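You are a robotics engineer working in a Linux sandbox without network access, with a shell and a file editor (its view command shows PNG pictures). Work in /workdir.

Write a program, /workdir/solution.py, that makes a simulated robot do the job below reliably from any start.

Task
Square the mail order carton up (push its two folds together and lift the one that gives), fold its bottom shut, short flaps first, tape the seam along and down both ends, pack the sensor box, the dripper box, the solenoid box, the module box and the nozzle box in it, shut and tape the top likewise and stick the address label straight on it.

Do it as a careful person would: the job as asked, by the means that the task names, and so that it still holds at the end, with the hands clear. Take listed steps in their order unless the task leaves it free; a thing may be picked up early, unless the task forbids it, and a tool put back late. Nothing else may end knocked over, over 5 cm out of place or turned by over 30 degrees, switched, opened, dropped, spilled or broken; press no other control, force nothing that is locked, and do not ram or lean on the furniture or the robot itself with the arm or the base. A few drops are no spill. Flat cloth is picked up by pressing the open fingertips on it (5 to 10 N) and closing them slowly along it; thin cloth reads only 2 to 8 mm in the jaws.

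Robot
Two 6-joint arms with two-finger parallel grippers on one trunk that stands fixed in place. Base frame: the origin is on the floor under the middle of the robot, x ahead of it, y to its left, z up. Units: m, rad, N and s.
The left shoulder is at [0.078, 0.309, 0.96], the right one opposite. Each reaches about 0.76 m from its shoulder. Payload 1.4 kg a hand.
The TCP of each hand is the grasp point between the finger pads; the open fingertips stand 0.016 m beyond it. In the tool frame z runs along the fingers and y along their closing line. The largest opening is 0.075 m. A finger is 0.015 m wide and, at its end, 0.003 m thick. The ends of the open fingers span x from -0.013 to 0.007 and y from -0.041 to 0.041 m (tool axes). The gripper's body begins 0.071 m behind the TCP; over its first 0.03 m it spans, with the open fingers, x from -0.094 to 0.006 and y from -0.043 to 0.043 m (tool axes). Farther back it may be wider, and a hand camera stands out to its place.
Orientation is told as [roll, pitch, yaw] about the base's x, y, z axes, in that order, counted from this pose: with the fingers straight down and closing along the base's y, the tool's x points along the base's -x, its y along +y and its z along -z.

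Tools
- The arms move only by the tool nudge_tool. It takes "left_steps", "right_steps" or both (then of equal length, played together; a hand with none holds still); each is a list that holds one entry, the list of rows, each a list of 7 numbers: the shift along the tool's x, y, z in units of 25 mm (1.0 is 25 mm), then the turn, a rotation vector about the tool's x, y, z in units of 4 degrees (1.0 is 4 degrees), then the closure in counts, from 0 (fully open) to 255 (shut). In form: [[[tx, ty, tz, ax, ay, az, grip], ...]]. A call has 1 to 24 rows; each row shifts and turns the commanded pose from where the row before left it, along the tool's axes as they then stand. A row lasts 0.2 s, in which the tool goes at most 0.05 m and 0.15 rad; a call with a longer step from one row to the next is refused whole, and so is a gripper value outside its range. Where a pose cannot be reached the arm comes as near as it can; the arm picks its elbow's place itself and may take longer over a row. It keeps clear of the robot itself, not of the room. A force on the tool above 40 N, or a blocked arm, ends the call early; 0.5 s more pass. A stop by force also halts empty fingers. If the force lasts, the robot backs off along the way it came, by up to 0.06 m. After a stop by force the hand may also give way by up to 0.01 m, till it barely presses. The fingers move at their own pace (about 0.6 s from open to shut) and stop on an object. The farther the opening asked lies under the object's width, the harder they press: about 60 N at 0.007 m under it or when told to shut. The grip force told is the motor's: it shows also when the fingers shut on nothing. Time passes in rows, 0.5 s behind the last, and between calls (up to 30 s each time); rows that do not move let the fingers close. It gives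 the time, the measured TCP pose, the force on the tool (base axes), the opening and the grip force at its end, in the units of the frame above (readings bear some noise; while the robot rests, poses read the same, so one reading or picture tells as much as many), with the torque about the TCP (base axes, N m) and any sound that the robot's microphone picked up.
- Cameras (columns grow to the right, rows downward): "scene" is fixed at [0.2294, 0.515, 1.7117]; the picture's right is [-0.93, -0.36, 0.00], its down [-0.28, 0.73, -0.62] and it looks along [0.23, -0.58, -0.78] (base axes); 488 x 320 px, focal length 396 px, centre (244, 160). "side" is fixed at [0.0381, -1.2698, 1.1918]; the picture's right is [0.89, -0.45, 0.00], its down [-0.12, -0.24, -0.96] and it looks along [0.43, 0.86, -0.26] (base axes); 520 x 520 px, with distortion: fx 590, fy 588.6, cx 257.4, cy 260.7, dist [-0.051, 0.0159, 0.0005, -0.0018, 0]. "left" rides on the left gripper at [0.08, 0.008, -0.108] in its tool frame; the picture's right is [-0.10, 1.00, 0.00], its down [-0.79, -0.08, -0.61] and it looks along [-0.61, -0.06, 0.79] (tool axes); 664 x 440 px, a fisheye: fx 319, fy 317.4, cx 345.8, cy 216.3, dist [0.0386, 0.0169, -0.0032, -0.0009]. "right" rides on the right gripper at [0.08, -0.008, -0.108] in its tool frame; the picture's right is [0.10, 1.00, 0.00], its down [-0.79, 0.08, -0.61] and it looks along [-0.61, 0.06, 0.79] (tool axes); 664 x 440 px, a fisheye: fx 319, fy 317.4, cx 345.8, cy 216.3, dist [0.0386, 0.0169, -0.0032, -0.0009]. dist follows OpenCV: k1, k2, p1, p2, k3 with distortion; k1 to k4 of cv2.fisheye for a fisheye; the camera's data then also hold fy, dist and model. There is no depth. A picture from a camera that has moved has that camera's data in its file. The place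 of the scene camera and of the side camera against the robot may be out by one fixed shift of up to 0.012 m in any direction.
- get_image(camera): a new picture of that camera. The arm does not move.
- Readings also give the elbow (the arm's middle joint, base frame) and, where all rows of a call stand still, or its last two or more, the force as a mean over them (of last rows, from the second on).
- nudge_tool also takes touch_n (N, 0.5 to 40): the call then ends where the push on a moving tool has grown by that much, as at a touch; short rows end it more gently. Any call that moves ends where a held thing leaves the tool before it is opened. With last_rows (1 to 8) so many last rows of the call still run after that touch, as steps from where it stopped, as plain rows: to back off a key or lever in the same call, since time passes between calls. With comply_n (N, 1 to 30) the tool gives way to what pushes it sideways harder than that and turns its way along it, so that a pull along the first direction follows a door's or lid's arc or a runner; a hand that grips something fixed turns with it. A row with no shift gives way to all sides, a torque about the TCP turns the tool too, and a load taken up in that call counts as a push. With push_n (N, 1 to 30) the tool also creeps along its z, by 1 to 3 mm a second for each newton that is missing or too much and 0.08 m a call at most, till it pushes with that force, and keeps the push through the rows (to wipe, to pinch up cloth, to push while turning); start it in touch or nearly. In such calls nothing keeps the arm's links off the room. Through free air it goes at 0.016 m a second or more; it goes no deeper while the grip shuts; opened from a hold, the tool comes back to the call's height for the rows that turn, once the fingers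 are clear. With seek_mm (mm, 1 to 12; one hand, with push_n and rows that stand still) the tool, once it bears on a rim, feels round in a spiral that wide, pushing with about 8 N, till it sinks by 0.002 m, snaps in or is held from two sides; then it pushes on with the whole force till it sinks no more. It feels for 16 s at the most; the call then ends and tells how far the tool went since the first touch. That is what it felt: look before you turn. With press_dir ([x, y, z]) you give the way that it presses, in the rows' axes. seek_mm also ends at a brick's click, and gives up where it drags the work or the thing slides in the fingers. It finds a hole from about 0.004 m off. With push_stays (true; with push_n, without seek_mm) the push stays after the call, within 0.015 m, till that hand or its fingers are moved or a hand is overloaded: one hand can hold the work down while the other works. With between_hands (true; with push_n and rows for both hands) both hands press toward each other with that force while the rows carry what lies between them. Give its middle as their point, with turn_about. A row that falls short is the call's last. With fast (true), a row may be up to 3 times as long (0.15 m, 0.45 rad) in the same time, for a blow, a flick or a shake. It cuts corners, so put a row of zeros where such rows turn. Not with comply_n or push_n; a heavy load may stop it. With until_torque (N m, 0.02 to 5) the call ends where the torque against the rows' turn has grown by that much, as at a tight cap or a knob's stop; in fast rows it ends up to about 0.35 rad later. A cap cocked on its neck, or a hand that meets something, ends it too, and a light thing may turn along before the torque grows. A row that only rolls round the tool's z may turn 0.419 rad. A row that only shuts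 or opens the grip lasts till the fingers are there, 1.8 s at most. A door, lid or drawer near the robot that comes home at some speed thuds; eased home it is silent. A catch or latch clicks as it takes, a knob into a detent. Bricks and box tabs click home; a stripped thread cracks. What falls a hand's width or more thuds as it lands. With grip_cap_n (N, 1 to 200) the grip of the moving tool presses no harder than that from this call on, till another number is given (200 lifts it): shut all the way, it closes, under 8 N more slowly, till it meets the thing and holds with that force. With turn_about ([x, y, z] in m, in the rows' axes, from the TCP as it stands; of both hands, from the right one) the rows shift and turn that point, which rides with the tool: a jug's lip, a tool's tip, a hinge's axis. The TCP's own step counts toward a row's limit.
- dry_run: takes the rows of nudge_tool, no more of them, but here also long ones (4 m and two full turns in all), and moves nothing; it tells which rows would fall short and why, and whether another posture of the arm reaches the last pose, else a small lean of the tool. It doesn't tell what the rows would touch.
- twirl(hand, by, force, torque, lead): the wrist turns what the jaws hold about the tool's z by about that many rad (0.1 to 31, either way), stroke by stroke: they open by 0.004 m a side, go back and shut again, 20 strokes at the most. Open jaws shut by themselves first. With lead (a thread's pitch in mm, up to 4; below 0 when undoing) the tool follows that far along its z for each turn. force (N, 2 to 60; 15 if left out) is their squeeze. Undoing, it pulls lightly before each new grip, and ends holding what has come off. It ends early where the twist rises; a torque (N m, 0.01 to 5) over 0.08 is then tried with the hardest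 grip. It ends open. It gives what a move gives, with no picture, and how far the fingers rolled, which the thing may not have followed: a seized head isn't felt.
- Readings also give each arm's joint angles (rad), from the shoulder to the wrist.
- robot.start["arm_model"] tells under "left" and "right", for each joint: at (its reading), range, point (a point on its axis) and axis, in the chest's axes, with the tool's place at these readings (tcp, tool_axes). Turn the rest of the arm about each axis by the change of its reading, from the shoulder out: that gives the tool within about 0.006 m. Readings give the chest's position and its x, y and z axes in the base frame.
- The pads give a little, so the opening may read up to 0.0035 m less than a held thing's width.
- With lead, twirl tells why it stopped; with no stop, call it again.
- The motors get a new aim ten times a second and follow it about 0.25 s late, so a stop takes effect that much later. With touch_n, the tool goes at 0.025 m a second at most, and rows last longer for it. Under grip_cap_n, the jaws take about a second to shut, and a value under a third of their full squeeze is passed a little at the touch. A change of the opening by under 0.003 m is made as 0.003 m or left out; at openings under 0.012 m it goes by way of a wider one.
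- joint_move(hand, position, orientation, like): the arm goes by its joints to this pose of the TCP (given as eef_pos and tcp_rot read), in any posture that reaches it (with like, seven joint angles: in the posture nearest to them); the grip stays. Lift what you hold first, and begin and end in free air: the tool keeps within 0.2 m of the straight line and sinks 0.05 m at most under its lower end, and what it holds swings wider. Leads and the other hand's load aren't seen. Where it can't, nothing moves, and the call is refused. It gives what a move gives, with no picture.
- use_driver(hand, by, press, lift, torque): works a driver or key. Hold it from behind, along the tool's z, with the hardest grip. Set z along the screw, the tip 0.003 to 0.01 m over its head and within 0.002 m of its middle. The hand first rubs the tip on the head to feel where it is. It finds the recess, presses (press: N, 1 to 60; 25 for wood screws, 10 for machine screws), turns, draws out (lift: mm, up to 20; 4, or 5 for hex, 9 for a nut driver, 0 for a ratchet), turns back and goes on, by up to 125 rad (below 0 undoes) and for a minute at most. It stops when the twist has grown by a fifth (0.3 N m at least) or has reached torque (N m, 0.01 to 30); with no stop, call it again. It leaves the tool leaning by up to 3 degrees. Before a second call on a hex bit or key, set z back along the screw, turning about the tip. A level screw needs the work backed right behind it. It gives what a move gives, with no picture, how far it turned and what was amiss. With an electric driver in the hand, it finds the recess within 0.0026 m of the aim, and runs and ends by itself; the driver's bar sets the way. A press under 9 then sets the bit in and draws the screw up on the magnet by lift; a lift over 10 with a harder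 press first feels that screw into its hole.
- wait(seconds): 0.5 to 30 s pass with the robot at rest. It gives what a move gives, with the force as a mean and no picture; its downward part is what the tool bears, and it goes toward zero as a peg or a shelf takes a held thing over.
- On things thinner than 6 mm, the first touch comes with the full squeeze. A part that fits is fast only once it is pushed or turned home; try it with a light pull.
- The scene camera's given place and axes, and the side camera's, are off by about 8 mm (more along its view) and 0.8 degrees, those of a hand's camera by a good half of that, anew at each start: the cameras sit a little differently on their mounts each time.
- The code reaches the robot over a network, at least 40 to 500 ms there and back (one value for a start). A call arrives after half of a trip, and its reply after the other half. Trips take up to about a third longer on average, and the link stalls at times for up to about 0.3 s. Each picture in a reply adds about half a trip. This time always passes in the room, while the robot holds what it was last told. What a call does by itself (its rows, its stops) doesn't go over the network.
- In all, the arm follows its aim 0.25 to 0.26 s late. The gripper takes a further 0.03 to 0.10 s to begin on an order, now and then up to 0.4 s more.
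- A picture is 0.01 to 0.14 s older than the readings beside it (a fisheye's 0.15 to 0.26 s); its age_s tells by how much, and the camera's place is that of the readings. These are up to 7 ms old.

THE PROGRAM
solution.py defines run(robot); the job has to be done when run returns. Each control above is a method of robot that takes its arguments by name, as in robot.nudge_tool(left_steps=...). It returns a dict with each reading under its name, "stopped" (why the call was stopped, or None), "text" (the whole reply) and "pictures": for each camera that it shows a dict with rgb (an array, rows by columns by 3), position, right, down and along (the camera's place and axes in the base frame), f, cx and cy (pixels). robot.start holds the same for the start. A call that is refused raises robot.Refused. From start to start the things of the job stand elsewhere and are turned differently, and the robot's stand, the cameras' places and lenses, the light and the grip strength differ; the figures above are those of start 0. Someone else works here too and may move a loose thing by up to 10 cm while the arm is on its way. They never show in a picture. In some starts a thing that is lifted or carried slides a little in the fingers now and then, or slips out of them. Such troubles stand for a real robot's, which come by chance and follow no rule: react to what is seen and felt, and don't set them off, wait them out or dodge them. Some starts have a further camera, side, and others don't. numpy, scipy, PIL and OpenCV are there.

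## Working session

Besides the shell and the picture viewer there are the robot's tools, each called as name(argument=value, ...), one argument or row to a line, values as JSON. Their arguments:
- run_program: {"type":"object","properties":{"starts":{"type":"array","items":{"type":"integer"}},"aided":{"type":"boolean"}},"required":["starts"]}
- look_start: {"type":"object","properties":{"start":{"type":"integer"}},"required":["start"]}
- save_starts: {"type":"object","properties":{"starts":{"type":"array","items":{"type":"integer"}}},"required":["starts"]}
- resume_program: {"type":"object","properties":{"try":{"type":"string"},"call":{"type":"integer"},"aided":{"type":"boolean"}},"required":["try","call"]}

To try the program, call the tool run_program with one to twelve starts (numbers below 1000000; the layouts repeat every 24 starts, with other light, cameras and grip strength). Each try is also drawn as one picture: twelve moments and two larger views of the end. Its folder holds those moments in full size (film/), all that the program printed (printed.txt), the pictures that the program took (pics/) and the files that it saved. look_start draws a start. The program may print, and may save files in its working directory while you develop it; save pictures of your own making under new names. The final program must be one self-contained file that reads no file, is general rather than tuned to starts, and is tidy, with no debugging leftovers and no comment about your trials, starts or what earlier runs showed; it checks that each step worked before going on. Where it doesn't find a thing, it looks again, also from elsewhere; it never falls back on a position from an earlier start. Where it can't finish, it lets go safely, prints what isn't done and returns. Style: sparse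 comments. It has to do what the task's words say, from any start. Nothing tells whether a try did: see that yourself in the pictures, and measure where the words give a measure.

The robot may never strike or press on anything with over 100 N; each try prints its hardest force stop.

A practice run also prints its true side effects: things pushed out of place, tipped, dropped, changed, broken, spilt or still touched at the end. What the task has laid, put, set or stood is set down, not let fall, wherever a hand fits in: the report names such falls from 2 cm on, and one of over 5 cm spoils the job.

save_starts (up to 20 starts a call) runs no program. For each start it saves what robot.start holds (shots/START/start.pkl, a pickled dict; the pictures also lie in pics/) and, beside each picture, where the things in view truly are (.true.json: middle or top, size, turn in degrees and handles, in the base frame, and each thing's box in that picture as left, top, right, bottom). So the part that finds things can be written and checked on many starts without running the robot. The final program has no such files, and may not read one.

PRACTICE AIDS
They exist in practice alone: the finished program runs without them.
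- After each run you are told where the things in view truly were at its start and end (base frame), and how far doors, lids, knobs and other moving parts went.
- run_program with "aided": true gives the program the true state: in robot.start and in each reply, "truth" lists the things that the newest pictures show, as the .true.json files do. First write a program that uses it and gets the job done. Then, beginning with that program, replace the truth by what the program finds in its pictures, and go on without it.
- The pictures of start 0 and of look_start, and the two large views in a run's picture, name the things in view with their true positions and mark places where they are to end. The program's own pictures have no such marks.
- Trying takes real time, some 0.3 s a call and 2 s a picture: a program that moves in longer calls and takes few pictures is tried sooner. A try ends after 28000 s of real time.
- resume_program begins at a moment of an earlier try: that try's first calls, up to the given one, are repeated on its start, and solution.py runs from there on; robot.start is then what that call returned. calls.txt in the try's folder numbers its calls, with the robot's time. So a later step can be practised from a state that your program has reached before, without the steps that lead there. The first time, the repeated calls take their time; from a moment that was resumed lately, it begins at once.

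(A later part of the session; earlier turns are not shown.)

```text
truly, parts that move: mail order carton left bottom flap turns from 90 (shut) to 0 (open) degrees: 0 at the start, -2.7 to 151.2 on the way, 89.7 at the end; mail order carton front bottom flap turns from 90 (shut) to 0 (open) degrees: 0 at the start, -1.8 to 90.3 on the way, 90 at the end; mail order carton left wall turns from 90 (shut) to 0 (open) degrees: 2 at the start, 2 to 92.7 on the way, 91.1 at the end; mail order carton back bottom flap turns from 90 (shut) to 0 (open) degrees: 0 at the start, -2.5 to 90.3 on the way, 90 at the end; mail order carton right bottom flap turns from 90 (shut) to 0 (open) degrees: -0 at the start, -0.1 to 141.3 on the way, 89.7 at the end; mail order carton left top flap turns from 90 (shut) to 0 (open) degrees: 0 at the start, 0 to 161.7 on the way, 97.1 at the end; mail order carton back wall turns from 90 (shut) to 0 (open) degrees: 178 at the start, 45 to 178 on the way, 88.9 at the end; mail order carton front top flap turns from 90 (shut) to 0 (open) degrees: 0 at the start, -0.3 to 90.3 on the way, 90.3 at the end

start 155: the program ran to its end; ended at 1783 s after 935 calls; force stops 0; side effects: none; picture: runs/107_start155/film.png
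truly, at the start (base frame, m): mail order carton middle [0.459, -0.104, 0.742], turned -93.0 degrees; sensor box middle [0.457, 0.218, 0.76], turned 141.0 degrees; mail order carton inside top [0.415, -0.102, 0.828], turned -93.0 degrees; dripper box middle [0.479, 0.103, 0.757], turned -106.0 degrees; solenoid box middle [0.421, 0.32, 0.76], turned -122.0 degrees; module box middle [0.375, 0.075, 0.756], turned 104.0 degrees; nozzle box middle [0.56, 0.21, 0.755], turned -112.0 degrees; address label middle [0.671, 0.084, 0.815], turned -81.0 degrees; mail order carton left bottom flap middle [0.371, -0.065, 0.749], turned to 0.0 degrees (shut 90.0, open 0.0); mail order carton front bottom flap middle [0.366, -0.1, 0.742], turned to 0.0 degrees (shut 90.0, open 0.0); mail order carton left wall middle [0.461, -0.069, 0.749], turned to 2.0 degrees (shut 90.0, open 0.0); mail order carton back bottom flap middle [0.358, -0.27, 0.752], turned to 0.0 degrees (shut 90.0, open 0.0); mail order carton right bottom flap middle [0.36, -0.305, 0.745], turned to -0.0 degrees (shut 90.0, open 0.0); mail order carton back wall middle [0.452, -0.274, 0.752], turned to 178.0 degrees (shut 90.0, open 0.0); mail order carton left top flap middle [0.551, -0.073, 0.749], turned to 0.0 degrees (shut 90.0, open 0.0); mail order carton front top flap middle [0.553, -0.108, 0.742], turned to 0.0 degrees (shut 90.0, open 0.0)
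truly, at the end (base frame, m): mail order carton middle [0.511, -0.085, 0.792], turned -18.0 degrees; sensor box middle [0.545, -0.219, 0.767], turned 160.0 degrees; mail order carton inside top [0.484, -0.168, 0.748], turned -18.0 degrees; dripper box middle [0.548, -0.222, 0.805], turned 160.0 degrees; solenoid box middle [0.571, -0.158, 0.799], turned 160.0 degrees; module box middle [0.58, -0.163, 0.763], turned 160.0 degrees; nozzle box middle [0.499, -0.136, 0.758], turned 160.0 degrees; address label middle [0.481, -0.201, 0.845], turned -108.0 degrees
truly, parts that move: mail order carton left bottom flap turns from 90 (shut) to 0 (open) degrees: 0 at the start, -0.1 to 152.3 on the way, 89.7 at the end; mail order carton front bottom flap turns from 90 (shut) to 0 (open) degrees: 0 at the start, -4.2 to 90.3 on the way, 90 at the end; mail order carton left wall turns from 90 (shut) to 0 (open) degrees: 2 at the start, 2 to 135 on the way, 89.7 at the end; mail order carton back bottom flap turns from 90 (shut) to 0 (open) degrees: 0 at the start, -3.3 to 90.3 on the way, 90 at the end; mail order carton right bottom flap turns from 90 (shut) to 0 (open) degrees: -0 at the start, -0 to 151.8 on the way, 89.7 at the end; mail order carton back wall turns from 90 (shut) to 0 (open) degrees: 178 at the start, 45 to 178 on the way, 90.3 at the end; mail order carton left top flap turns from 90 (shut) to 0 (open) degrees: 0 at the start, 0 to 154.1 on the way, 92.4 at the end; mail order carton front top flap turns from 90 (shut) to 0 (open) degrees: 0 at the start, -0.7 to 90.3 on the way, 90.2 at the end

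start 157: the program ran to its end; ended at 1791 s after 919 calls; force stops 0; side effects: none; picture: runs/107_start157/film.png
truly, at the start (base frame, m): mail order carton middle [0.48, -0.095, 0.742], turned -90.0 degrees; sensor box middle [0.545, 0.253, 0.76], turned 107.0 degrees; mail order carton inside top [0.435, -0.095, 0.828], turned -90.0 degrees; dripper box middle [0.439, 0.09, 0.757], turned -76.0 degrees; solenoid box middle [0.46, 0.197, 0.76], turned 71.0 degrees; module box middle [0.549, 0.071, 0.756], turned -20.0 degrees; nozzle box middle [0.397, 0.309, 0.755], turned -73.0 degrees; address label middle [0.655, 0.145, 0.815], turned -90.0 degrees; mail order carton front bottom flap middle [0.386, -0.095, 0.742], turned to 0.0 degrees (shut 90.0, open 0.0); mail order carton left bottom flap middle [0.39, -0.06, 0.749], turned to 0.0 degrees (shut 90.0, open 0.0); mail order carton back bottom flap middle [0.386, -0.265, 0.752], turned to 0.0 degrees (shut 90.0, open 0.0); mail order carton left wall middle [0.48, -0.06, 0.749], turned to 2.0 degrees (shut 90.0, open 0.0); mail order carton right bottom flap middle [0.39, -0.3, 0.745], turned to -0.0 degrees (shut 90.0, open 0.0); mail order carton back wall middle [0.48, -0.265, 0.752], turned to 178.0 degrees (shut 90.0, open 0.0); mail order carton right wall middle [0.48, -0.3, 0.745], turned to 2.0 degrees (shut 90.0, open 0.0); mail order carton left top flap middle [0.57, -0.06, 0.749], turned to 0.0 degrees (shut 90.0, open 0.0)
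truly, at the end (base frame, m): mail order carton middle [0.52, -0.058, 0.792], turned -20.0 degrees; sensor box middle [0.541, -0.191, 0.767], turned 159.0 degrees; mail order carton inside top [0.49, -0.139, 0.748], turned -20.0 degrees; dripper box middle [0.545, -0.193, 0.805], turned -21.0 degrees; solenoid box middle [0.581, -0.136, 0.799], turned 158.0 degrees; module box middle [0.587, -0.137, 0.763], turned -20.0 degrees; nozzle box middle [0.507, -0.109, 0.76], turned 160.0 degrees; address label middle [0.484, -0.177, 0.846], turned -110.0 degrees; red tape gun middle [0.515, -0.511, 0.769], turned 11.0 degrees
truly, parts that move: mail order carton front bottom flap turns from 90 (shut) to 0 (open) degrees: 0 at the start, -0.8 to 90.4 on the way, 90 at the end; mail order carton left bottom flap turns from 90 (shut) to 0 (open) degrees: 0 at the start, 0 to 153.9 on the way, 89.7 at the end; mail order carton back bottom flap turns from 90 (shut) to 0 (open) degrees: 0 at the start, -2.5 to 90.4 on the way, 90 at the end; mail order carton left wall turns from 90 (shut) to 0 (open) degrees: 2 at the start, 2 to 110.5 on the way, 90 at the end; mail order carton right bottom flap turns from 90 (shut) to 0 (open) degrees: -0 at the start, -0 to 143.1 on the way, 89.7 at the end; mail order carton back wall turns from 90 (shut) to 0 (open) degrees: 178 at the start, 45 to 178 on the way, 90 at the end; mail order carton right wall turns from 90 (shut) to 0 (open) degrees: 2 at the start, 2 to 135 on the way, 90 at the end; mail order carton left top flap turns from 90 (shut) to 0 (open) degrees: 0 at the start, -0.1 to 152.8 on the way, 91.5 at the end

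start 159: the program ran to its end; ended at 1769 s after 902 calls; force stops 0; side effects: none; picture: runs/107_start159/film.png
truly, at the start (base frame, m): mail order carton middle [0.48, -0.145, 0.742], turned -90.0 degrees; sensor box middle [0.541, 0.159, 0.76], turned -52.0 degrees; mail order carton inside top [0.435, -0.145, 0.828], turned -90.0 degrees; dripper box middle [0.384, 0.024, 0.757], turned -41.0 degrees; solenoid box middle [0.39, 0.245, 0.76], turned -91.0 degrees; module box middle [0.361, 0.159, 0.756], turned 75.0 degrees; nozzle box middle [0.455, 0.16, 0.755], turned -85.0 degrees; address label middle [0.655, 0.095, 0.815], turned -90.0 degrees; mail order carton left bottom flap middle [0.39, -0.11, 0.749], turned to 0.0 degrees (shut 90.0, open 0.0); mail order carton front bottom flap middle [0.386, -0.145, 0.742], turned to 0.0 degrees (shut 90.0, open 0.0); mail order carton back bottom flap middle [0.386, -0.315, 0.752], turned to 0.0 degrees (shut 90.0, open 0.0); mail order carton left wall middle [0.48, -0.11, 0.749], turned to 2.0 degrees (shut 90.0, open 0.0); mail order carton right bottom flap middle [0.39, -0.35, 0.745], turned to -0.0 degrees (shut 90.0, open 0.0); mail order carton back wall middle [0.48, -0.315, 0.752], turned to 178.0 degrees (shut 90.0, open 0.0); mail order carton right wall middle [0.48, -0.35, 0.745], turned to 2.0 degrees (shut 90.0, open 0.0); mail order carton left top flap middle [0.57, -0.11, 0.749], turned to 0.0 degrees (shut 90.0, open 0.0)
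truly, at the end (base frame, m): mail order carton middle [0.513, -0.092, 0.792], turned -21.0 degrees; sensor box middle [0.536, -0.229, 0.767], turned -21.0 degrees; mail order carton inside top [0.482, -0.173, 0.748], turned -21.0 degrees; dripper box middle [0.539, -0.227, 0.805], turned -21.0 degrees; solenoid box middle [0.569, -0.167, 0.799], turned -21.0 degrees; module box middle [0.576, -0.173, 0.763], turned 159.0 degrees; nozzle box middle [0.503, -0.138, 0.76], turned -20.0 degrees; address label middle [0.477, -0.207, 0.846], turned -110.0 degrees
truly, parts that move: mail order carton left bottom flap turns from 90 (shut) to 0 (open) degrees: 0 at the start, -1.4 to 151.6 on the way, 89.7 at the end; mail order carton front bottom flap turns from 90 (shut) to 0 (open) degrees: 0 at the start, -1.5 to 90.3 on the way, 90 at the end; mail order carton back bottom flap turns from 90 (shut) to 0 (open) degrees: 0 at the start, -2.5 to 90.3 on the way, 90 at the end; mail order carton left wall turns from 90 (shut) to 0 (open) degrees: 2 at the start, 2 to 135 on the way, 90.1 at the end; mail order carton right bottom flap turns from 90 (shut) to 0 (open) degrees: -0 at the start, -0 to 135.1 on the way, 89.7 at the end; mail order carton back wall turns from 90 (shut) to 0 (open) degrees: 178 at the start, 45 to 178 on the way, 89.9 at the end; mail order carton right wall turns from 90 (shut) to 0 (open) degrees: 2 at the start, 2 to 135 on the way, 90.1 at the end; mail order carton left top flap turns from 90 (shut) to 0 (open) degrees: 0 at the start, 0 to 155.8 on the way, 93.2 at the end
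```

```bash
cd /workdir; cat ov.sh lg.sh; for s in 138 140 141; do echo "=== $s"; cat runs/107_start$s/printed.txt | tail -20; grep -n "== " runs/107_start$s/log.txt | tail -40 | cut -c1-150; done
```

```text
#!/bin/bash
for d in $(ls -d runs/$1_start* | sort -t t -k3 -n); do echo "${d#*_start}: $(tail -1 $d/log.txt | cut -c5-22) $(grep -h "^Couldn\|^Gave\|^Not done\|Traceback" $d/log.txt | sed "s/Couldn't //" | sort | uniq -c | sed 's/  */ /g' | tr '\n' ';')"; done
#!/bin/bash
# lg.sh run start from to : condensed log
grep -v "TEXT\|      lift\|roll \|heard\| seek \|^ramp\|^wall\|^hold\|^took\|   to \[" /workdir/runs/$1_start$2/log.txt | awk -v a=${3:-0} -v b=${4:-99999} '{if (match($0,/\[[0-9]+( [0-9]+s)?\]/)) {n=substr($0,RSTART+1)+0; if (index($0,"[")<=8) cur=n} if (cur>=a && cur<=b) print}' | sed 's/ fl \[0 0 0 0\] \[0 0 0 0\]//; s/ \[0 0 0 0\]$//; s/ share//; s/  */ /g; s/99999[0-9]*//g; s/00000[0-9]*//g' | cut -c1-170
=== 138
1:[0 0s] == find the flat carton
5:[62 139s] == look things over
6:[62 139s] == find the flat carton
7:[122 272s] == find the things on the table
21:[147 315s] == turn the tape gun round
32:[181 372s] == make room
49:[226 461s] == slide the flat carton into reach
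64:[249 510s] == slide the flat carton into reach
76:[269 548s] == slide the flat carton into reach
87:[286 582s] == slide the flat carton into reach
98:[304 616s] == slide the flat carton into reach
109:[322 650s] == slide the flat carton into reach
120:[339 682s] == slide the flat carton into reach
132:[358 718s] == slide the flat carton into reach
144:[378 756s] == slide the flat carton into reach
156:[396 791s] == slide the flat carton into reach
170:[416 829s] == put the tape gun back
174:[420 837s] == look things over
182:[444 869s] == put the tape gun back
191:[477 927s] == draw back
192:[477 927s] == draw back
193:[479 934s] == draw back
194:[479 934s] == draw back
=== 140
1:[0 0s] == find the flat carton
4:[65 132s] == find the things on the table
14:[78 152s] == turn the tape gun round
19:[97 181s] == make room
42:[165 299s] == slide the flat carton into reach
54:[185 334s] == square the carton up
73:[216 390s] == square the carton up
92:[248 452s] == stand the carton up
96:[266 494s] == slide the carton to close the bottom
100:[282 519s] == bend a short bottom flap
104:[298 555s] == bend a short bottom flap
108:[315 591s] == fold the short bottom flaps
111:[335 628s] == slide the carton to close the bottom
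115:[350 655s] == bend a long bottom flap
119:[366 692s] == bend a long bottom flap
123:[384 738s] == bend a long bottom flap
127:[400 773s] == fold the long bottom flaps
130:[420 805s] == tape the bottom
180:[507 984s] == slide the carton round
186:[527 1021s] == slide the carton round
191:[544 1045s] == slide the carton round
196:[560 1067s] == slide the carton round
201:[577 1091s] == slide the carton round
206:[596 1117s] == slide the carton round
211:[612 1139s] == slide the carton round
216:[628 1162s] == slide the carton round
221:[645 1186s] == slide the carton round
226:[662 1210s] == slide the carton round
232:[679 1234s] == put the tape gun back
237:[698 1267s] == draw back
238:[698 1267s] == draw back
239:[699 1271s] == draw back
240:[699 1271s] == draw back
=== 141
1:[0 0s] == find the flat carton
4:[63 131s] == find the things on the table
14:[76 153s] == turn the tape gun round
19:[97 191s] == make room
46:[167 331s] == slide the flat carton into reach
59:[189 376s] == square the carton up
78:[221 441s] == square the carton up
97:[254 510s] == stand the carton up
101:[274 559s] == slide the carton to close the bottom
105:[294 599s] == bend a short bottom flap
109:[311 640s] == bend a short bottom flap
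113:[327 679s] == fold the short bottom flaps
116:[348 720s] == slide the carton to close the bottom
120:[368 761s] == bend a long bottom flap
124:[390 816s] == bend a long bottom flap
128:[408 866s] == fold the long bottom flaps
131:[427 903s] == tape the bottom
137:[440 933s] == look things over
140:[451 955s] == tape the bottom
190:[538 1151s] == slide the carton round
196:[556 1189s] == tip the carton over
200:[573 1229s] == stand the carton on its bottom
204:[593 1279s] == pack the module box
212:[611 1324s] == pack the nozzle box
219:[626 1359s] == pack the sensor box
227:[645 1398s] == pack the dripper box
234:[663 1434s] == pack the solenoid box
240:[674 1456s] == look things over
246:[688 1484s] == look things over
252:[702 1513s] == look things over
258:[715 1538s] == look things over
265:[728 1563s] == set the solenoid box down
271:[731 1573s] == look things over
277:[745 1598s] == look things over
283:[758 1620s] == look things over
289:[771 1643s] == look things over
295:[784 1665s] == draw back
296:[785 1670s] == draw back
297:[785 1670s] == draw back
298:[785 1670s] == draw back
```

```bash
cd /workdir && for s in 139 140 141 142 143 145 150 154 155 157 159; do echo "== $s"; cat runs/107_start$s/printed.txt | cut -c1-150 | head -5; grep "tape contrasts" -A1 runs/107_start$s/log.txt | grep -v "^--" | grep -v "==" | cut -c1-140; done
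```

```text
== 139
tape contrasts [0.15 0.14 0.14 0.63 0.61 0.58 0.66 0.65 0.62 0.58 0.58 0.57 0.56 0.58 0.56 0.55]
tape contrasts [0.22 0.22 0.19 0.66 0.67 0.65 0.66 0.6  0.59 0.58 0.56 0.58 0.57 0.57 0.57 0.59]
== 140
tape contrasts [0.2  0.19 0.17 0.62 0.6  0.55 0.61 0.6  0.6  0.61 0.59 0.58 0.53 0.54 0.51 0.57]
== 141
tape contrasts [0.24 0.24 0.25 0.64 0.61 0.59 0.65 0.66 0.66 0.67 0.67 0.65 0.62 0.61 0.62 0.58]
== 142
tape contrasts [0.31 0.29 0.29 0.66 0.64 0.6  0.67 0.66 0.62 0.57 0.52 0.46 0.5  0.49 0.51 0.56]
tape contrasts [0.12 0.11 0.12 0.63 0.59 0.56 0.41 0.47 0.55 0.5  0.45 0.45 0.52 0.55 0.59 0.61]
== 143
tape contrasts [0.16 0.15 0.14 0.68 0.63 0.62 0.6  0.62 0.6  0.61 0.6  0.58 0.54 0.52 0.49 0.47]
tape contrasts [0.12 0.11 0.11 0.64 0.61 0.58 0.57 0.56 0.6  0.63 0.61 0.59 0.57 0.56 0.54 0.5 ]
== 145
tape contrasts [0.23 0.21 0.19 0.61 0.6  0.59 0.66 0.64 0.64 0.6  0.58 0.57 0.56 0.52 0.5  0.51]
tape contrasts [0.14 0.14 0.12 0.6  0.57 0.54 0.64 0.6  0.64 0.59 0.58 0.56 0.56 0.57 0.59 0.6 ]
== 150
tape contrasts [0.29 0.26 0.23 0.68 0.64 0.62 0.64 0.61 0.6  0.64 0.61 0.57 0.55 0.55 0.59 0.61]
tape contrasts [0.24 0.23 0.22 0.72 0.71 0.68 0.7  0.64 0.63 0.59 0.55 0.49 0.46 0.46 0.48 0.49]
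== 154
tape contrasts [0.17 0.15 0.14 0.67 0.64 0.62 0.64 0.62 0.61 0.61 0.66 0.64 0.63 0.64 0.62 0.6 ]
tape contrasts [0.15 0.13 0.13 0.63 0.59 0.51 0.58 0.53 0.58 0.61 0.63 0.61 0.6  0.6  0.59 0.58]
== 155
tape contrasts [0.16 0.14 0.13 0.64 0.62 0.59 0.67 0.66 0.64 0.62 0.59 0.58 0.55 0.55 0.57 0.51]
tape contrasts [0.11 0.1  0.1  0.7  0.69 0.69 0.66 0.62 0.56 0.57 0.55 0.52 0.58 0.56 0.58 0.59]
== 157
tape contrasts [0.24 0.24 0.24 0.66 0.64 0.59 0.66 0.65 0.66 0.66 0.65 0.64 0.6  0.59 0.58 0.5 ]
tape contrasts [0.22 0.2  0.2  0.7  0.67 0.62 0.67 0.67 0.67 0.65 0.62 0.63 0.62 0.61 0.57 0.57]
== 159
tape contrasts [0.13 0.13 0.11 0.65 0.62 0.59 0.64 0.6  0.56 0.61 0.57 0.6  0.58 0.6  0.58 0.61]
tape contrasts [0.1  0.1  0.1  0.74 0.72 0.72 0.66 0.62 0.57 0.59 0.57 0.6  0.58 0.6  0.59 0.59]
```

```bash
cd /workdir && ./lg.sh 107 138 0 290 | head -90
```

```text
[0 0s] == find the flat carton
Couldn't find the flat carton: the pictures of the flat carton don't agree
[62 139s] == look things over
[62 139s] == find the flat carton
[122 272s] == find the things on the table
 [132] board 0.50 [ 0.82 -0.205]
 [135] board 0.45 [ 0.82 -0.206]
 [138] board 0.46 [ 0.82 -0.206]
 [141] board 0.52 [ 0.82 -0.205]
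 [141] feeder 0.76 [0.679 0.188]
 [141] gun 0.14 [ 0.578 -0.497]
 [144] gun 0.39 [ 0.578 -0.498]
 [147] gun 0.60 [ 0.576 -0.482]
 [147] sensor 0.69 [0.536 0.088]
 [147] dripper 0.69 [0.426 0.067]
 [147] solenoid 0.69 [0.413 0.272]
 [147] module 0.63 [0.38 0.167]
 [147] nozzle 0.72 [0.552 0.212]
[147 315s] == turn the tape gun round
move gun [ 0.42 -0.66] 20. tilt 29. askew [0. 0. 0.] 2.0 1.6156359108609175
 [151] gun 0.50 [ 0.577 -0.495]
gun gap 0.0216
 [163] gun 0.38 [ 0.419 -0.665]
 [166] gun 0.43 [ 0.432 -0.649]
 [169] gun 0.37 [ 0.419 -0.657]
 [172] gun 0.41 [ 0.415 -0.653]
 [175] gun 0.33 [ 0.438 -0.656]
 [178] gun 0.38 [ 0.432 -0.649]
 [181] gun 0.52 [ 0.42 -0.677]
[181 372s] == make room
restage nozzle left 1.0 at [0. 0. 0.008] tilt 25.0
 [186] nozzle 0.92 [0.552 0.212]
 [197] nozzle 0.87 [0.334 0.423]
restage module left 1.0 at [0. 0. 0.007] tilt 0.0
 [201] module 0.84 [0.38 0.167]
 [210] module 1.08 [0.463 0.429]
restage dripper left 1.0 at [0. 0. 0.005] tilt 0.0
 [217] dripper 0.95 [0.427 0.068]
 [226] dripper 1.05 [0.515 0.35 ]
 plan [ 0.461 -0.148 0.221] 0.601 0.042 -> 0.56 -0.207 -15.0 room 0.037
[226 461s] == slide the flat carton into reach
 tool left [-0.11 -0.99 0.02 0.16 -0.98 0.12] [-0.17 0. -0.98]
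 tool right [ 0.03 0.99 -0.17 0.07 0.99 -0.16] [-0.04 -0.17 -0.98]
 [231] confirm 0.67 lies 0.482 -0.230 yaw 13 sh 2
 creep [-1 3 -1] [ 1 1 -1]
 creep [2 0 2] [ 1 -2 1]
 creep [ 1 -6 -1] [-3 6 -1]
 creep [ 0 -17 3] [-3 17 -3]
 creep [ 1 -12 6] [ 0 5 -1]
 creep [-2 -9 8] [3 3 0]
 creep [ -2 -12 7] [3 3 1]
 creep [ 1 -14 7] [3 3 1]
 creep [ -4 -15 7] [3 1 1]
 [249] see 0.78 lies 0.507 -0.282 yaw -10 sh 2
 plan [ 0.522 -0.199 -0.173] 0.68 0.037 -> 0.56 -0.207 -15.0 room 0.037
[249 510s] == slide the flat carton into reach
 tool left [ 0.06 -1. -0.05 0.2 -0.98 0.07] [-0.64 0. -0.77]
 tool right [ 0.06 0.98 -0.17 -0.03 0.99 -0.15] [-0.04 -0.17 -0.98]
 astray 250 left [0.019 0.055] [-0.004 -0.015 -0.01 -0.027 -0.005 -0.004] [-6.5 5. 1.9]
 [256] confirm 0.70 lies 0.507 -0.285 yaw -10 sh 2
 creep [ 0 -1 4] [ 2 0 -1]
 creep [1 1 2] [ 1 0 -1]
 creep [ 0 -8 5] [ 1 5 -1]
 creep [ -8 -21 6] [ 0 16 -2]
 creep [ -7 -13 0] [ 4 11 0]
 [269] see 0.78 lies 0.507 -0.310 yaw -14 sh 2
 plan [ 0.528 -0.227 -0.246] 0.705 0.024 -> 0.56 -0.207 -15.0 room 0.037
[269 548s] == slide the flat carton into reach
 tool left [ 0. -0.96 0.29 0.01 -0.96 0.28] [-0.74 -0.2 -0.64]
 tool right [ 0.05 0.98 -0.17 0.03 0.99 -0.15] [-0. -0.17 -0.98]
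 [274] confirm 0.67 lies 0.504 -0.310 yaw -14 sh 2
 creep [2 0 3] [ 0 -1 -2]
 creep [0 0 2] [ 2 -1 0]
 creep [-4 -5 3] [ 3 10 -1]
 creep [-10 -21 7] [ 3 12 -1]
 creep [-5 -9 3] [-2 5 -2]
 [286] see 0.79 lies 0.503 -0.326 yaw -15 sh 2
 plan [ 0.525 -0.244 -0.258] 0.715 0.013 -> 0.56 -0.207 -15.0 room 0.037
[286 582s] == slide the flat carton into reach
 tool left [ 0.07 -1. -0.06 0.08 -1. -0.06] [-0.64 0. -0.77]
 tool right [ 0.11 0.98 -0.17 0.1 0.99 -0.14] [-0.04 -0.17 -0.98]
```

```bash
cd /workdir && sed -n 1,260p src/job.py
```

```text
# ---------------------------------------------------------------- the job
GUN_BALLS = np.array([[0.04 + 0.03 * math.cos(a), 0.007 + 0.03 * math.sin(a), 0, 0.03] for a in np.arange(6) * math.pi / 3]
                     + [[0.138, -0.044, z, 0.018] for z in (-0.012, 0.012)] + [[0.105, -0.03, 0, 0.026]]
                     + [[x, -0.017, 0, 0.017] for x in (-0.14, -0.11, -0.08, -0.05, -0.02)])
ROLLER, ROLLER_R = np.array([0.143, -0.051, 0]), 0.011
FLOOR = TABLE + 2 * CARD
CORNER = np.array([0.007, 0.003, TIP])
# where the boxes go: from the carton's middle away from the left arm and to the left, and on which other box
SLOTS = {"module": (0.088, 0.033, None), "nozzle": (0.003, 0.033, None), "sensor": (0.071, -0.033, None),
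         "dripper": (0.073, -0.033, "sensor"), "solenoid": (0.081, 0.033, "module")}
SPARE_SLOT = (-0.008, -0.033, None)
# where the carton stands for each part of the job: x, y and the heading of its seam
SHORT_FLAPS, TAPING, TIPPING, PACKING = (0.46, -0.14, -60 * D2R), (0.46, -0.14, -35 * D2R), (0.48, -0.1, 0), (0.425, -0.03, -42 * D2R)
LYING = (0.56, -0.205, -12 * D2R)


def on_table(place):
    return pose([*place[:2], TABLE], rz(place[2]))


def standing(place):
    """An open carton that stands upright at a place."""
    M = pose([*place[:2], TABLE + CARD / 2 + HIGH_LONG], rz(place[2] - math.pi / 2) @ ry(-math.pi / 2))
    return Carton(M @ pose([0, 0, -WIDE / 2 - CARD / 2]), math.pi / 2, [[math.pi / 2] * 4, [0] * 4])


def floor_frame(carton):
    """Frame on the floor of the open carton, x along it and away from the left arm."""
    M = carton.middle
    return pose([*M[:2, 3], FLOOR], rz(wrap(math.atan2(M[1, 1], M[0, 1]) + 0.7, math.pi) - 0.7))


def end_walls(F):
    return [(F @ pose([end * (LONG / 2 + 0.1), 0, 0]), np.array([0.1, 0.1, up])) for end, up in ((-1, 0.215), (1, 0.183))]


def over_slot(F, T):
    """Where the tool last stops on its way down to these poses in the carton."""
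    along, _, high = np.moveaxis((inv(F) @ T)[..., :3, 3], -1, 0)
    return pose(np.multiply.outer(0.25 * np.minimum(0.055 - along, 0), F[:3, 0]) + np.multiply.outer(np.maximum(0.025, 0.063 - high), EZ)) @ T


def gun_grasp(tilt, flip):
    return pose(GUN_GRIP, frame(ry(-np.asarray(tilt, float)) @ -EZ, y=flip * EY))


GUN_GRIP, GUN_TILTS = np.array([-0.07, -0.017, 0]), np.arange(0, 61, 10) * D2R
GUN_GRASPS, TAPING_GRASP = gun_grasp(GUN_TILTS, 1), gun_grasp(0.1, -1)


class Job(Eyes, Aided):
    def __init__(self, link):
        super().__init__(link)
        self.home = self.gun_spot = self.grasp = self.in_spare_slot = None
        self.cleared = self.gun_home = self.label_laid = self.labelled = False
        self.long_flaps_shut = self.given_up = False
        self.flat_tries, self.strips, self.drift = 0, 0, 0.0

    @property
    def taped(self):
        return self.carton.taped if self.carton else 0

    def flat_plan(self):
        """Where the flat carton has to go so that both hands can work on it, or None if it lies well."""
        c, base = self.carton, self.left.base
        x, far, yaw = grid(np.arange(0.49, 0.6, 0.01), (0.712, 0.722), np.arange(-24, -8, 3) * D2R)
        now = *c.T[:2, 3], math.atan2(c.T[1, 0], c.T[0, 0])
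        x, y, yaw = np.c_[now, [x, base[1] - np.sqrt(far ** 2 - (x - base[0]) ** 2), yaw]]
        far, places = np.hypot(x - base[0], y - base[1]), pose(np.c_[x, y, 0 * x + c.T[2, 3]], rz(yaw))
        rim = grid(np.array([-1, 0, 1]) * (HIGH_LONG + FLAP), np.linspace(-LONG / 2 - WIDE, LONG / 2, 7), (0.02,)).T
        leaning = [[along, LONG / 2 + z, z] for along in (0, 0.07, HIGH_LONG + FLAP) for z in (0.04, 0.08)]
        rim = np.vstack([rim, leaning, [[-0.03, -0.355, 0.03], [-0.03, -0.385, 0.05], [-0.07, -0.395, 0.05]]])
        room = box_distance(rim @ np.swapaxes(places[:, :3, :3], 1, 2) + places[:, None, :3, 3], self.fixed(("table", *SLOTS))).min(-1)
        off = np.abs(np.c_[x, far, yaw] - [0.555, 0.712, -15 * D2R])
        cost = off @ [0.6, 2, 0.2] + np.maximum(off - [0.07, 0.017, 0.17], 0) @ [20, 20, 3] + 10 * np.maximum(0.035 - room, 0)
        cost += 10 * np.maximum(self.edge + 0.16 - x, 0)
        cost[0] -= 0.13 if c.shear == FLAT else 0.3
        k = cost.argmin()
        print('   plan', np.round(now, 3), far[0].round(3), room[0].round(3), '->', x[k].round(3), y[k].round(3), (yaw[k] / D2R).round(), 'room', room[k].round(3))  #dev
        return places[k] if k else None

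    def place_flat(self, place):
        """Slides the flat carton to a place, between fingertips at its two folds."""
        c = self.carton
        distance, turn = apart(c.T, place)
        count = 2 + int((distance + 0.2 * turn) / 0.04)
        states = [c.but(T=between(c.T, place, t)) for t in np.r_[[0] * 4, np.linspace(0, 1, count), 1]]
        frames = np.array([s.T for s in states])
        back, up = np.r_[0.035, 0.028, 0.016, 0.005, [0] * count, 0.02], np.r_[0.04, 0.008, [0.0035] * (count + 2), 0.03]
        folds = {self.left: (LONG / 2, 0), self.right: (-LONG / 2 - WIDE * math.cos(c.shear), max(WIDE * math.sin(c.shear) - 0.01, 0))}
        beside = lambda x: apply(c.T, [[x, y + 0.04 * arm.side, 0.02] for arm, (y, _) in folds.items()])
        along = max((0, -0.04, 0.04, -0.08, -0.11), key=lambda x: min(box_distance(beside(x), self.fixed(("table",))).min(), 0.05))
        ways, pushes, partner = {}, {}, None
        for arm, (y, z) in folds.items():
            tips = [apply(F, [along, y + arm.side * (CARD / 2 + b), z + u - CARD / 2]) for F, b, u in zip(frames, back, up)]
            inward = -arm.side * frames[:, :3, 1]
            ways[arm] = self.tip_way(arm, tips, unit(-0.2 * inward - EZ), states, range(12), partner, "sliding the flat carton", 0.5 * inward)
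            print('      tool', arm.hand, (inward[[3, -2], None] @ ways[arm][[3, -2], :3, :3]).round(2).ravel(), ways[arm][3, 2, :3].round(2))  #dev
            pushes[arm], partner = np.r_[0, 0, 1.5, [3] * (count - 1)][:, None] * inward[2:-1], arm.solve(ways[arm])[0]
        self.reach_both({arm: way[0] for arm, way in ways.items()}, 0)
        self.confirm(*ways)
        self.follow({arm: way[1] for arm, way in ways.items()}, 0.06)
        self.refine(*ways, within=0.003)
        self.creep({arm: way[2:-1] for arm, way in ways.items()}, 0.05, pushes)
        self.carton, self.left.push, self.right.push = states[-1], None, None
        self.follow({arm: way[-1] for arm, way in ways.items()}, 0.06)
        self.see_carton()

    def pin_way(self, c):
        """Poses of the shut left fingertips on their way onto the lower layer: between the layers if there is room, else flat side first onto its ledge."""
        if c.shear == FLAT:
            level = 6 + (0, 2, -2)[self.flat_tries % 3]
            steps = [(-40, 40), (-22, 9), *((x, level) for x in (-15, -8, -2, 4)), (9, 3)]
            tilt, swing, lean, roll = grid((0,), range(10, 35, 3), (40, 45, 50), (90,)) * D2R
        else:
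            depth = min(100 * math.sin(c.shear), 30)
            steps = [(-35, 40), (-20, 14), (0, 10), (depth, 8), (depth, 3)]
            tilt, swing, lean, roll = grid(range(35, 66, 5), (0,), range(10, 61, 5), range(-10, 31, 10)) * D2R
        tips = apply(c.T, [(x / 1000 - HIGH_LONG - FLAP, -0.02, z / 1000 - CARD / 2) for x, z in steps])
        options = pose(tips, (c.T[:3, :3] @ ry(-tilt) @ aimed(swing - math.pi / 2, lean, roll))[:, None]) @ pose(-self.left.point)
        opened = [box for a in (40, 90, 125) for box in c.but(shear=a * D2R).boxes(without=(0, 4, 8, 9, 10, 11))] * int(c.shear > FLAT)
        k = self.choose(self.left, options, self.fixed(("table",)), self.fixed()[:1] + opened, 0, False, 0.3 * np.abs(lean - 0.6) + 6 * swing, "holding the lower layer")
        print('pin', (np.array([tilt[k], swing[k], lean[k], roll[k]]) / D2R).round(), self.left.solve(options[k, -1]))  #dev
        return options[k]

    def pin_layer(self, way):
        """Comes in over the lower layer's rim and bears down on it."""
        L = self.left
        trace = lambda tag: print('     ', tag, (apply(inv(self.carton.T) @ L.T, L.point) * 1e3 + [137, 20, 1.75]).round(1), L.force)  #dev
        self.creep({L: way}, 0.03)
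        trace('in')  #dev
        if L.tip[2] > TABLE + 0.009:
            raise Failed("the left fingertips have missed the lower layer")
        for force in (3, 7, 13):
            L.push = force * ((0.15 if self.carton.shear == FLAT else 0.33) * self.carton.T[:3, 0] - EZ)
            self.settle(L, hold=1)
        trace(16)  #dev

    def fold_way(self, c, angles, gap, partner):
        """Poses of the right hand that come up to the right fold, then have a fingertip under it at these angles."""
        table, *rest = self.fixed()
        tilt, lean, roll = grid(range(30, 61, 5), range(10, 51, 5), range(-15, 31, 15)) * D2R
        along, under, taper = (-0.105, 0.009, 0) if gap else (-0.04, 0.03, 0.25)
        slope = np.maximum(angles, (math.pi / 2 + taper - tilt)[:, None])
        tips = [along, -LONG / 2, 0] - WIDE * rx(-angles)[..., 1] + under * rx(-slope)[..., 1]
        tips = np.concatenate([tips[:, :1] + [[0, -0.025, 0.04], [0, -0.02, 0.004]], tips], 1)
        tips[..., 2] = np.maximum(tips[..., 2], 0 if gap else 0.004)
        options = c.T @ pose(tips, (rx(tilt) @ aimed(0, lean, roll))[:, None]) @ pose(-self.right.point)
        cost = 2 * np.abs(tilt - 0.7 - taper / 2) + np.abs(roll)
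        k = self.choose(self.right, options, rest, [table], gap, partner, cost, "lifting the fold")
        print('ramp', (np.array([tilt[k], lean[k], roll[k]]) / D2R).round())  #dev
        return options[k]

    def square(self):
        """Pushes the right fold toward the left one, whose layer the left hand holds, and lifts it: a flat carton a little, else up and over."""
        L, R, c = self.left, self.right, self.carton
        flat, inward = c.shear == FLAT, c.T[:3, 1]
        gap, angles = (0.075, np.linspace(c.shear, 38 * D2R, 5)) if flat else (0, np.linspace(c.shear, 135 * D2R, 9))
        L.point, R.point = CORNER - 0.006 * flat * EY, CORNER - 0.0405 * flat * EY
        pin = self.pin_way(c)
        above, beside, *way = self.fold_way(c, angles, gap, L.solve(pin[-1])[0])
        self.reach_both({L: pin[0], R: above}, {L: 0, R: gap})
        self.confirm(L, R)
        self.follow({L: pin[1], R: beside}, 0.06)
        self.refine(R)
        self.flat_tries, k = self.flat_tries + 1, 0
        try:
            self.pin_layer(pin[2:])
            held = L.tip
            R.push, L.push = inward - 2.5 * EZ, L.push - 1.5 * inward
            self.follow({R: pose(-0.006 * inward) @ way[0]}, 0.04)
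            for k, angle in enumerate(angles):
                rise = min(0.47, math.pi / 2 - angle) if k else -0.45 * flat
                R.push = (4.5 if k else 3.3) * (math.cos(rise) * inward + math.sin(rise) * EZ)
                self.follow({R: way[k]}, 0.04 + 0.02 * angle)
                print('      lift', round(angle / D2R), ((R.T - R.goal)[:3, 3] @ c.T[:3, :3] * 1e3).round(), ((L.tip - held) @ c.T[:3, :3] * 1e3).round(), R.force, L.force)  #dev
                self.aid_lift(k)  #dev
                if norm(L.tip - held) > 0.025 or R.miss > 0.045 or (flat and k < 4 and (R.T - R.goal)[:3, 3] @ inward > 0.011):
                    raise Failed("the fold doesn't give")
            self.link.wait(seconds=8)
        finally:
            self.carton = c.but(shear=max(c.shear, 0.78 * angles[k] - 15 * D2R))
            back = [T for T, angle in zip(way[:k + 1], angles) if angle > self.carton.shear - 0.3 + 0.15 * flat][::-1]
            R.push = None
            self.follow({R: [*back, pose(-0.03 * inward + 0.01 * EZ) @ back[-1]]}, 0.08)
            L.push = None
            self.follow({L: [pose(0.004 * EZ) @ L.goal, pin[1], pin[0]]}, 0.08)
            L.point = R.point = TIP * EZ
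        self.see_carton()

    def pinch(self, arm, force):
        arm.holds = "carton"
        self.jaws({arm: 0}, grip_cap_n=force)

    def carry_way(self, flaps, choices):
        """Goes through lists of moves of the carton till a hand can do one by pinching one of these flaps: a score, the hand and its poses."""
        c, best = self.carton, (-np.inf, None, None)
        k, along, lean, flip = grid(flaps, (-0.025, 0, 0.025), np.arange(-65, 66, 5) * D2R, (1, -1))
        out = np.sign(k - 7.5)[:, None]
        grasps = pose((FLAP / 2 - 0.02) * out * EX + np.outer(along, EY), frame(-out * rz(lean)[..., 0], y=flip[:, None] * EZ))
        grasps = c.plates()[0][k.astype(int), None] @ np.stack([pose(0.05 * out * EX) @ grasps, grasps], 1)
        costs = {arm: 8 * np.abs(along) + 0.1 * np.abs(lean) + 20.0 * (self.rate(arm, grasps, c.boxes(), gap=0.04, partner=False) < 0.3) for arm in self.arms}
        for moves in choices:
            for arm, cost in costs.items():
                ways = np.concatenate([grasps, moves @ grasps[:, 1:], moves[-1] @ grasps[:, :1]], 1)
                score = self.rate(arm, ways, self.fixed(), gap=0.04, partner=False, keep=150, cost=cost) - cost
                if score.max() > best[0] + 0.1:
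                    best = score.max(), arm, ways[score.argmax()]
                    self.pick = [m is moves for m in choices].index(True)  #dev
            if best[0] > 0.25:
                break
        print('   carry', best[1].hand, round(best[0], 2), self.pick)  #dev
        return best

    def carry(self, arm, way, load=None):
        """Pinches a flap and takes the carton along."""
        self.park(self.other(arm))
        self.approach(arm, way, 0.06, 0.004)
        self.confirm(arm)
        self.follow({arm: way[1]}, 0.06)
        self.pinch(arm, 30 if load else 60)
        arm.load = load and (load, apply(inv(way[1]), self.carton.middle[:3, 3]))
        try:
            self.follow({arm: way[2:-2]}, 0.09)
            arm.load = None
            self.follow({arm: way[-2]}, 0.03 if load else 0.08)
            if not load:
                self.refine(arm, within=0.004)
        finally:
            move = arm.goal @ inv(way[1])
            self.carton = self.carton.but(T=move @ self.carton.T).at_rest()
            self.jaws({arm: 0.05}, grip_cap_n=200)
            arm.release()
            self.follow({arm: move @ way[0]}, 0.06)
        self.see_carton()

    def slide(self, start, target, flaps):
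        """Slides the carton by a flap so that a frame on it comes to a place, or part of the way; tells whether a hand could."""
        choices = [np.array([between(start, on_table(target), t) for t in np.linspace(0, part, 5)[1:]]) @ inv(start) for part in (1, 0.6, 0.35, 0.2)]
        score, arm, way = self.carry_way(flaps, choices)
        if score > -0.2:
            self.carry(arm, way)
        return score > -0.2

    def slide_carton(self, target):
        c = self.carton
        if not self.slide(self.foot_frame(), target, 4 + 4 * c.upper + np.flatnonzero(np.abs(c.flaps[c.upper]) < 20 * D2R)):
            self.herd(self.foot_frame(), target)

    def tumble(self, start, turn, target):
        """Moves of the lying carton as it is raised about the far end of a frame at its middle, and comes to stand at a new place."""
        corners, frames = apply(inv(start), self.carton.corners), []
        for t, angle, lift in zip((0.1, 0.4, 0.7, 0.9, 1, 1, 1, 1), (3, 15, 30, 45, 62, 78, 90, 90), (0.025, 0.028, 0.03, 0.03, 0.03, 0.028, 0.022, 0)):
            A = start[:3, :3] @ rz(turn * min(t, angle / 70)) @ ry(angle * D2R)
            frames.append(pose([*(start[:2, 3] * (1 - t) + np.array(target) * t), TABLE + lift - (corners @ A[2]).min()], A))
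        return np.array(frames) @ inv(start)

    def stand_up(self, end, place):
```

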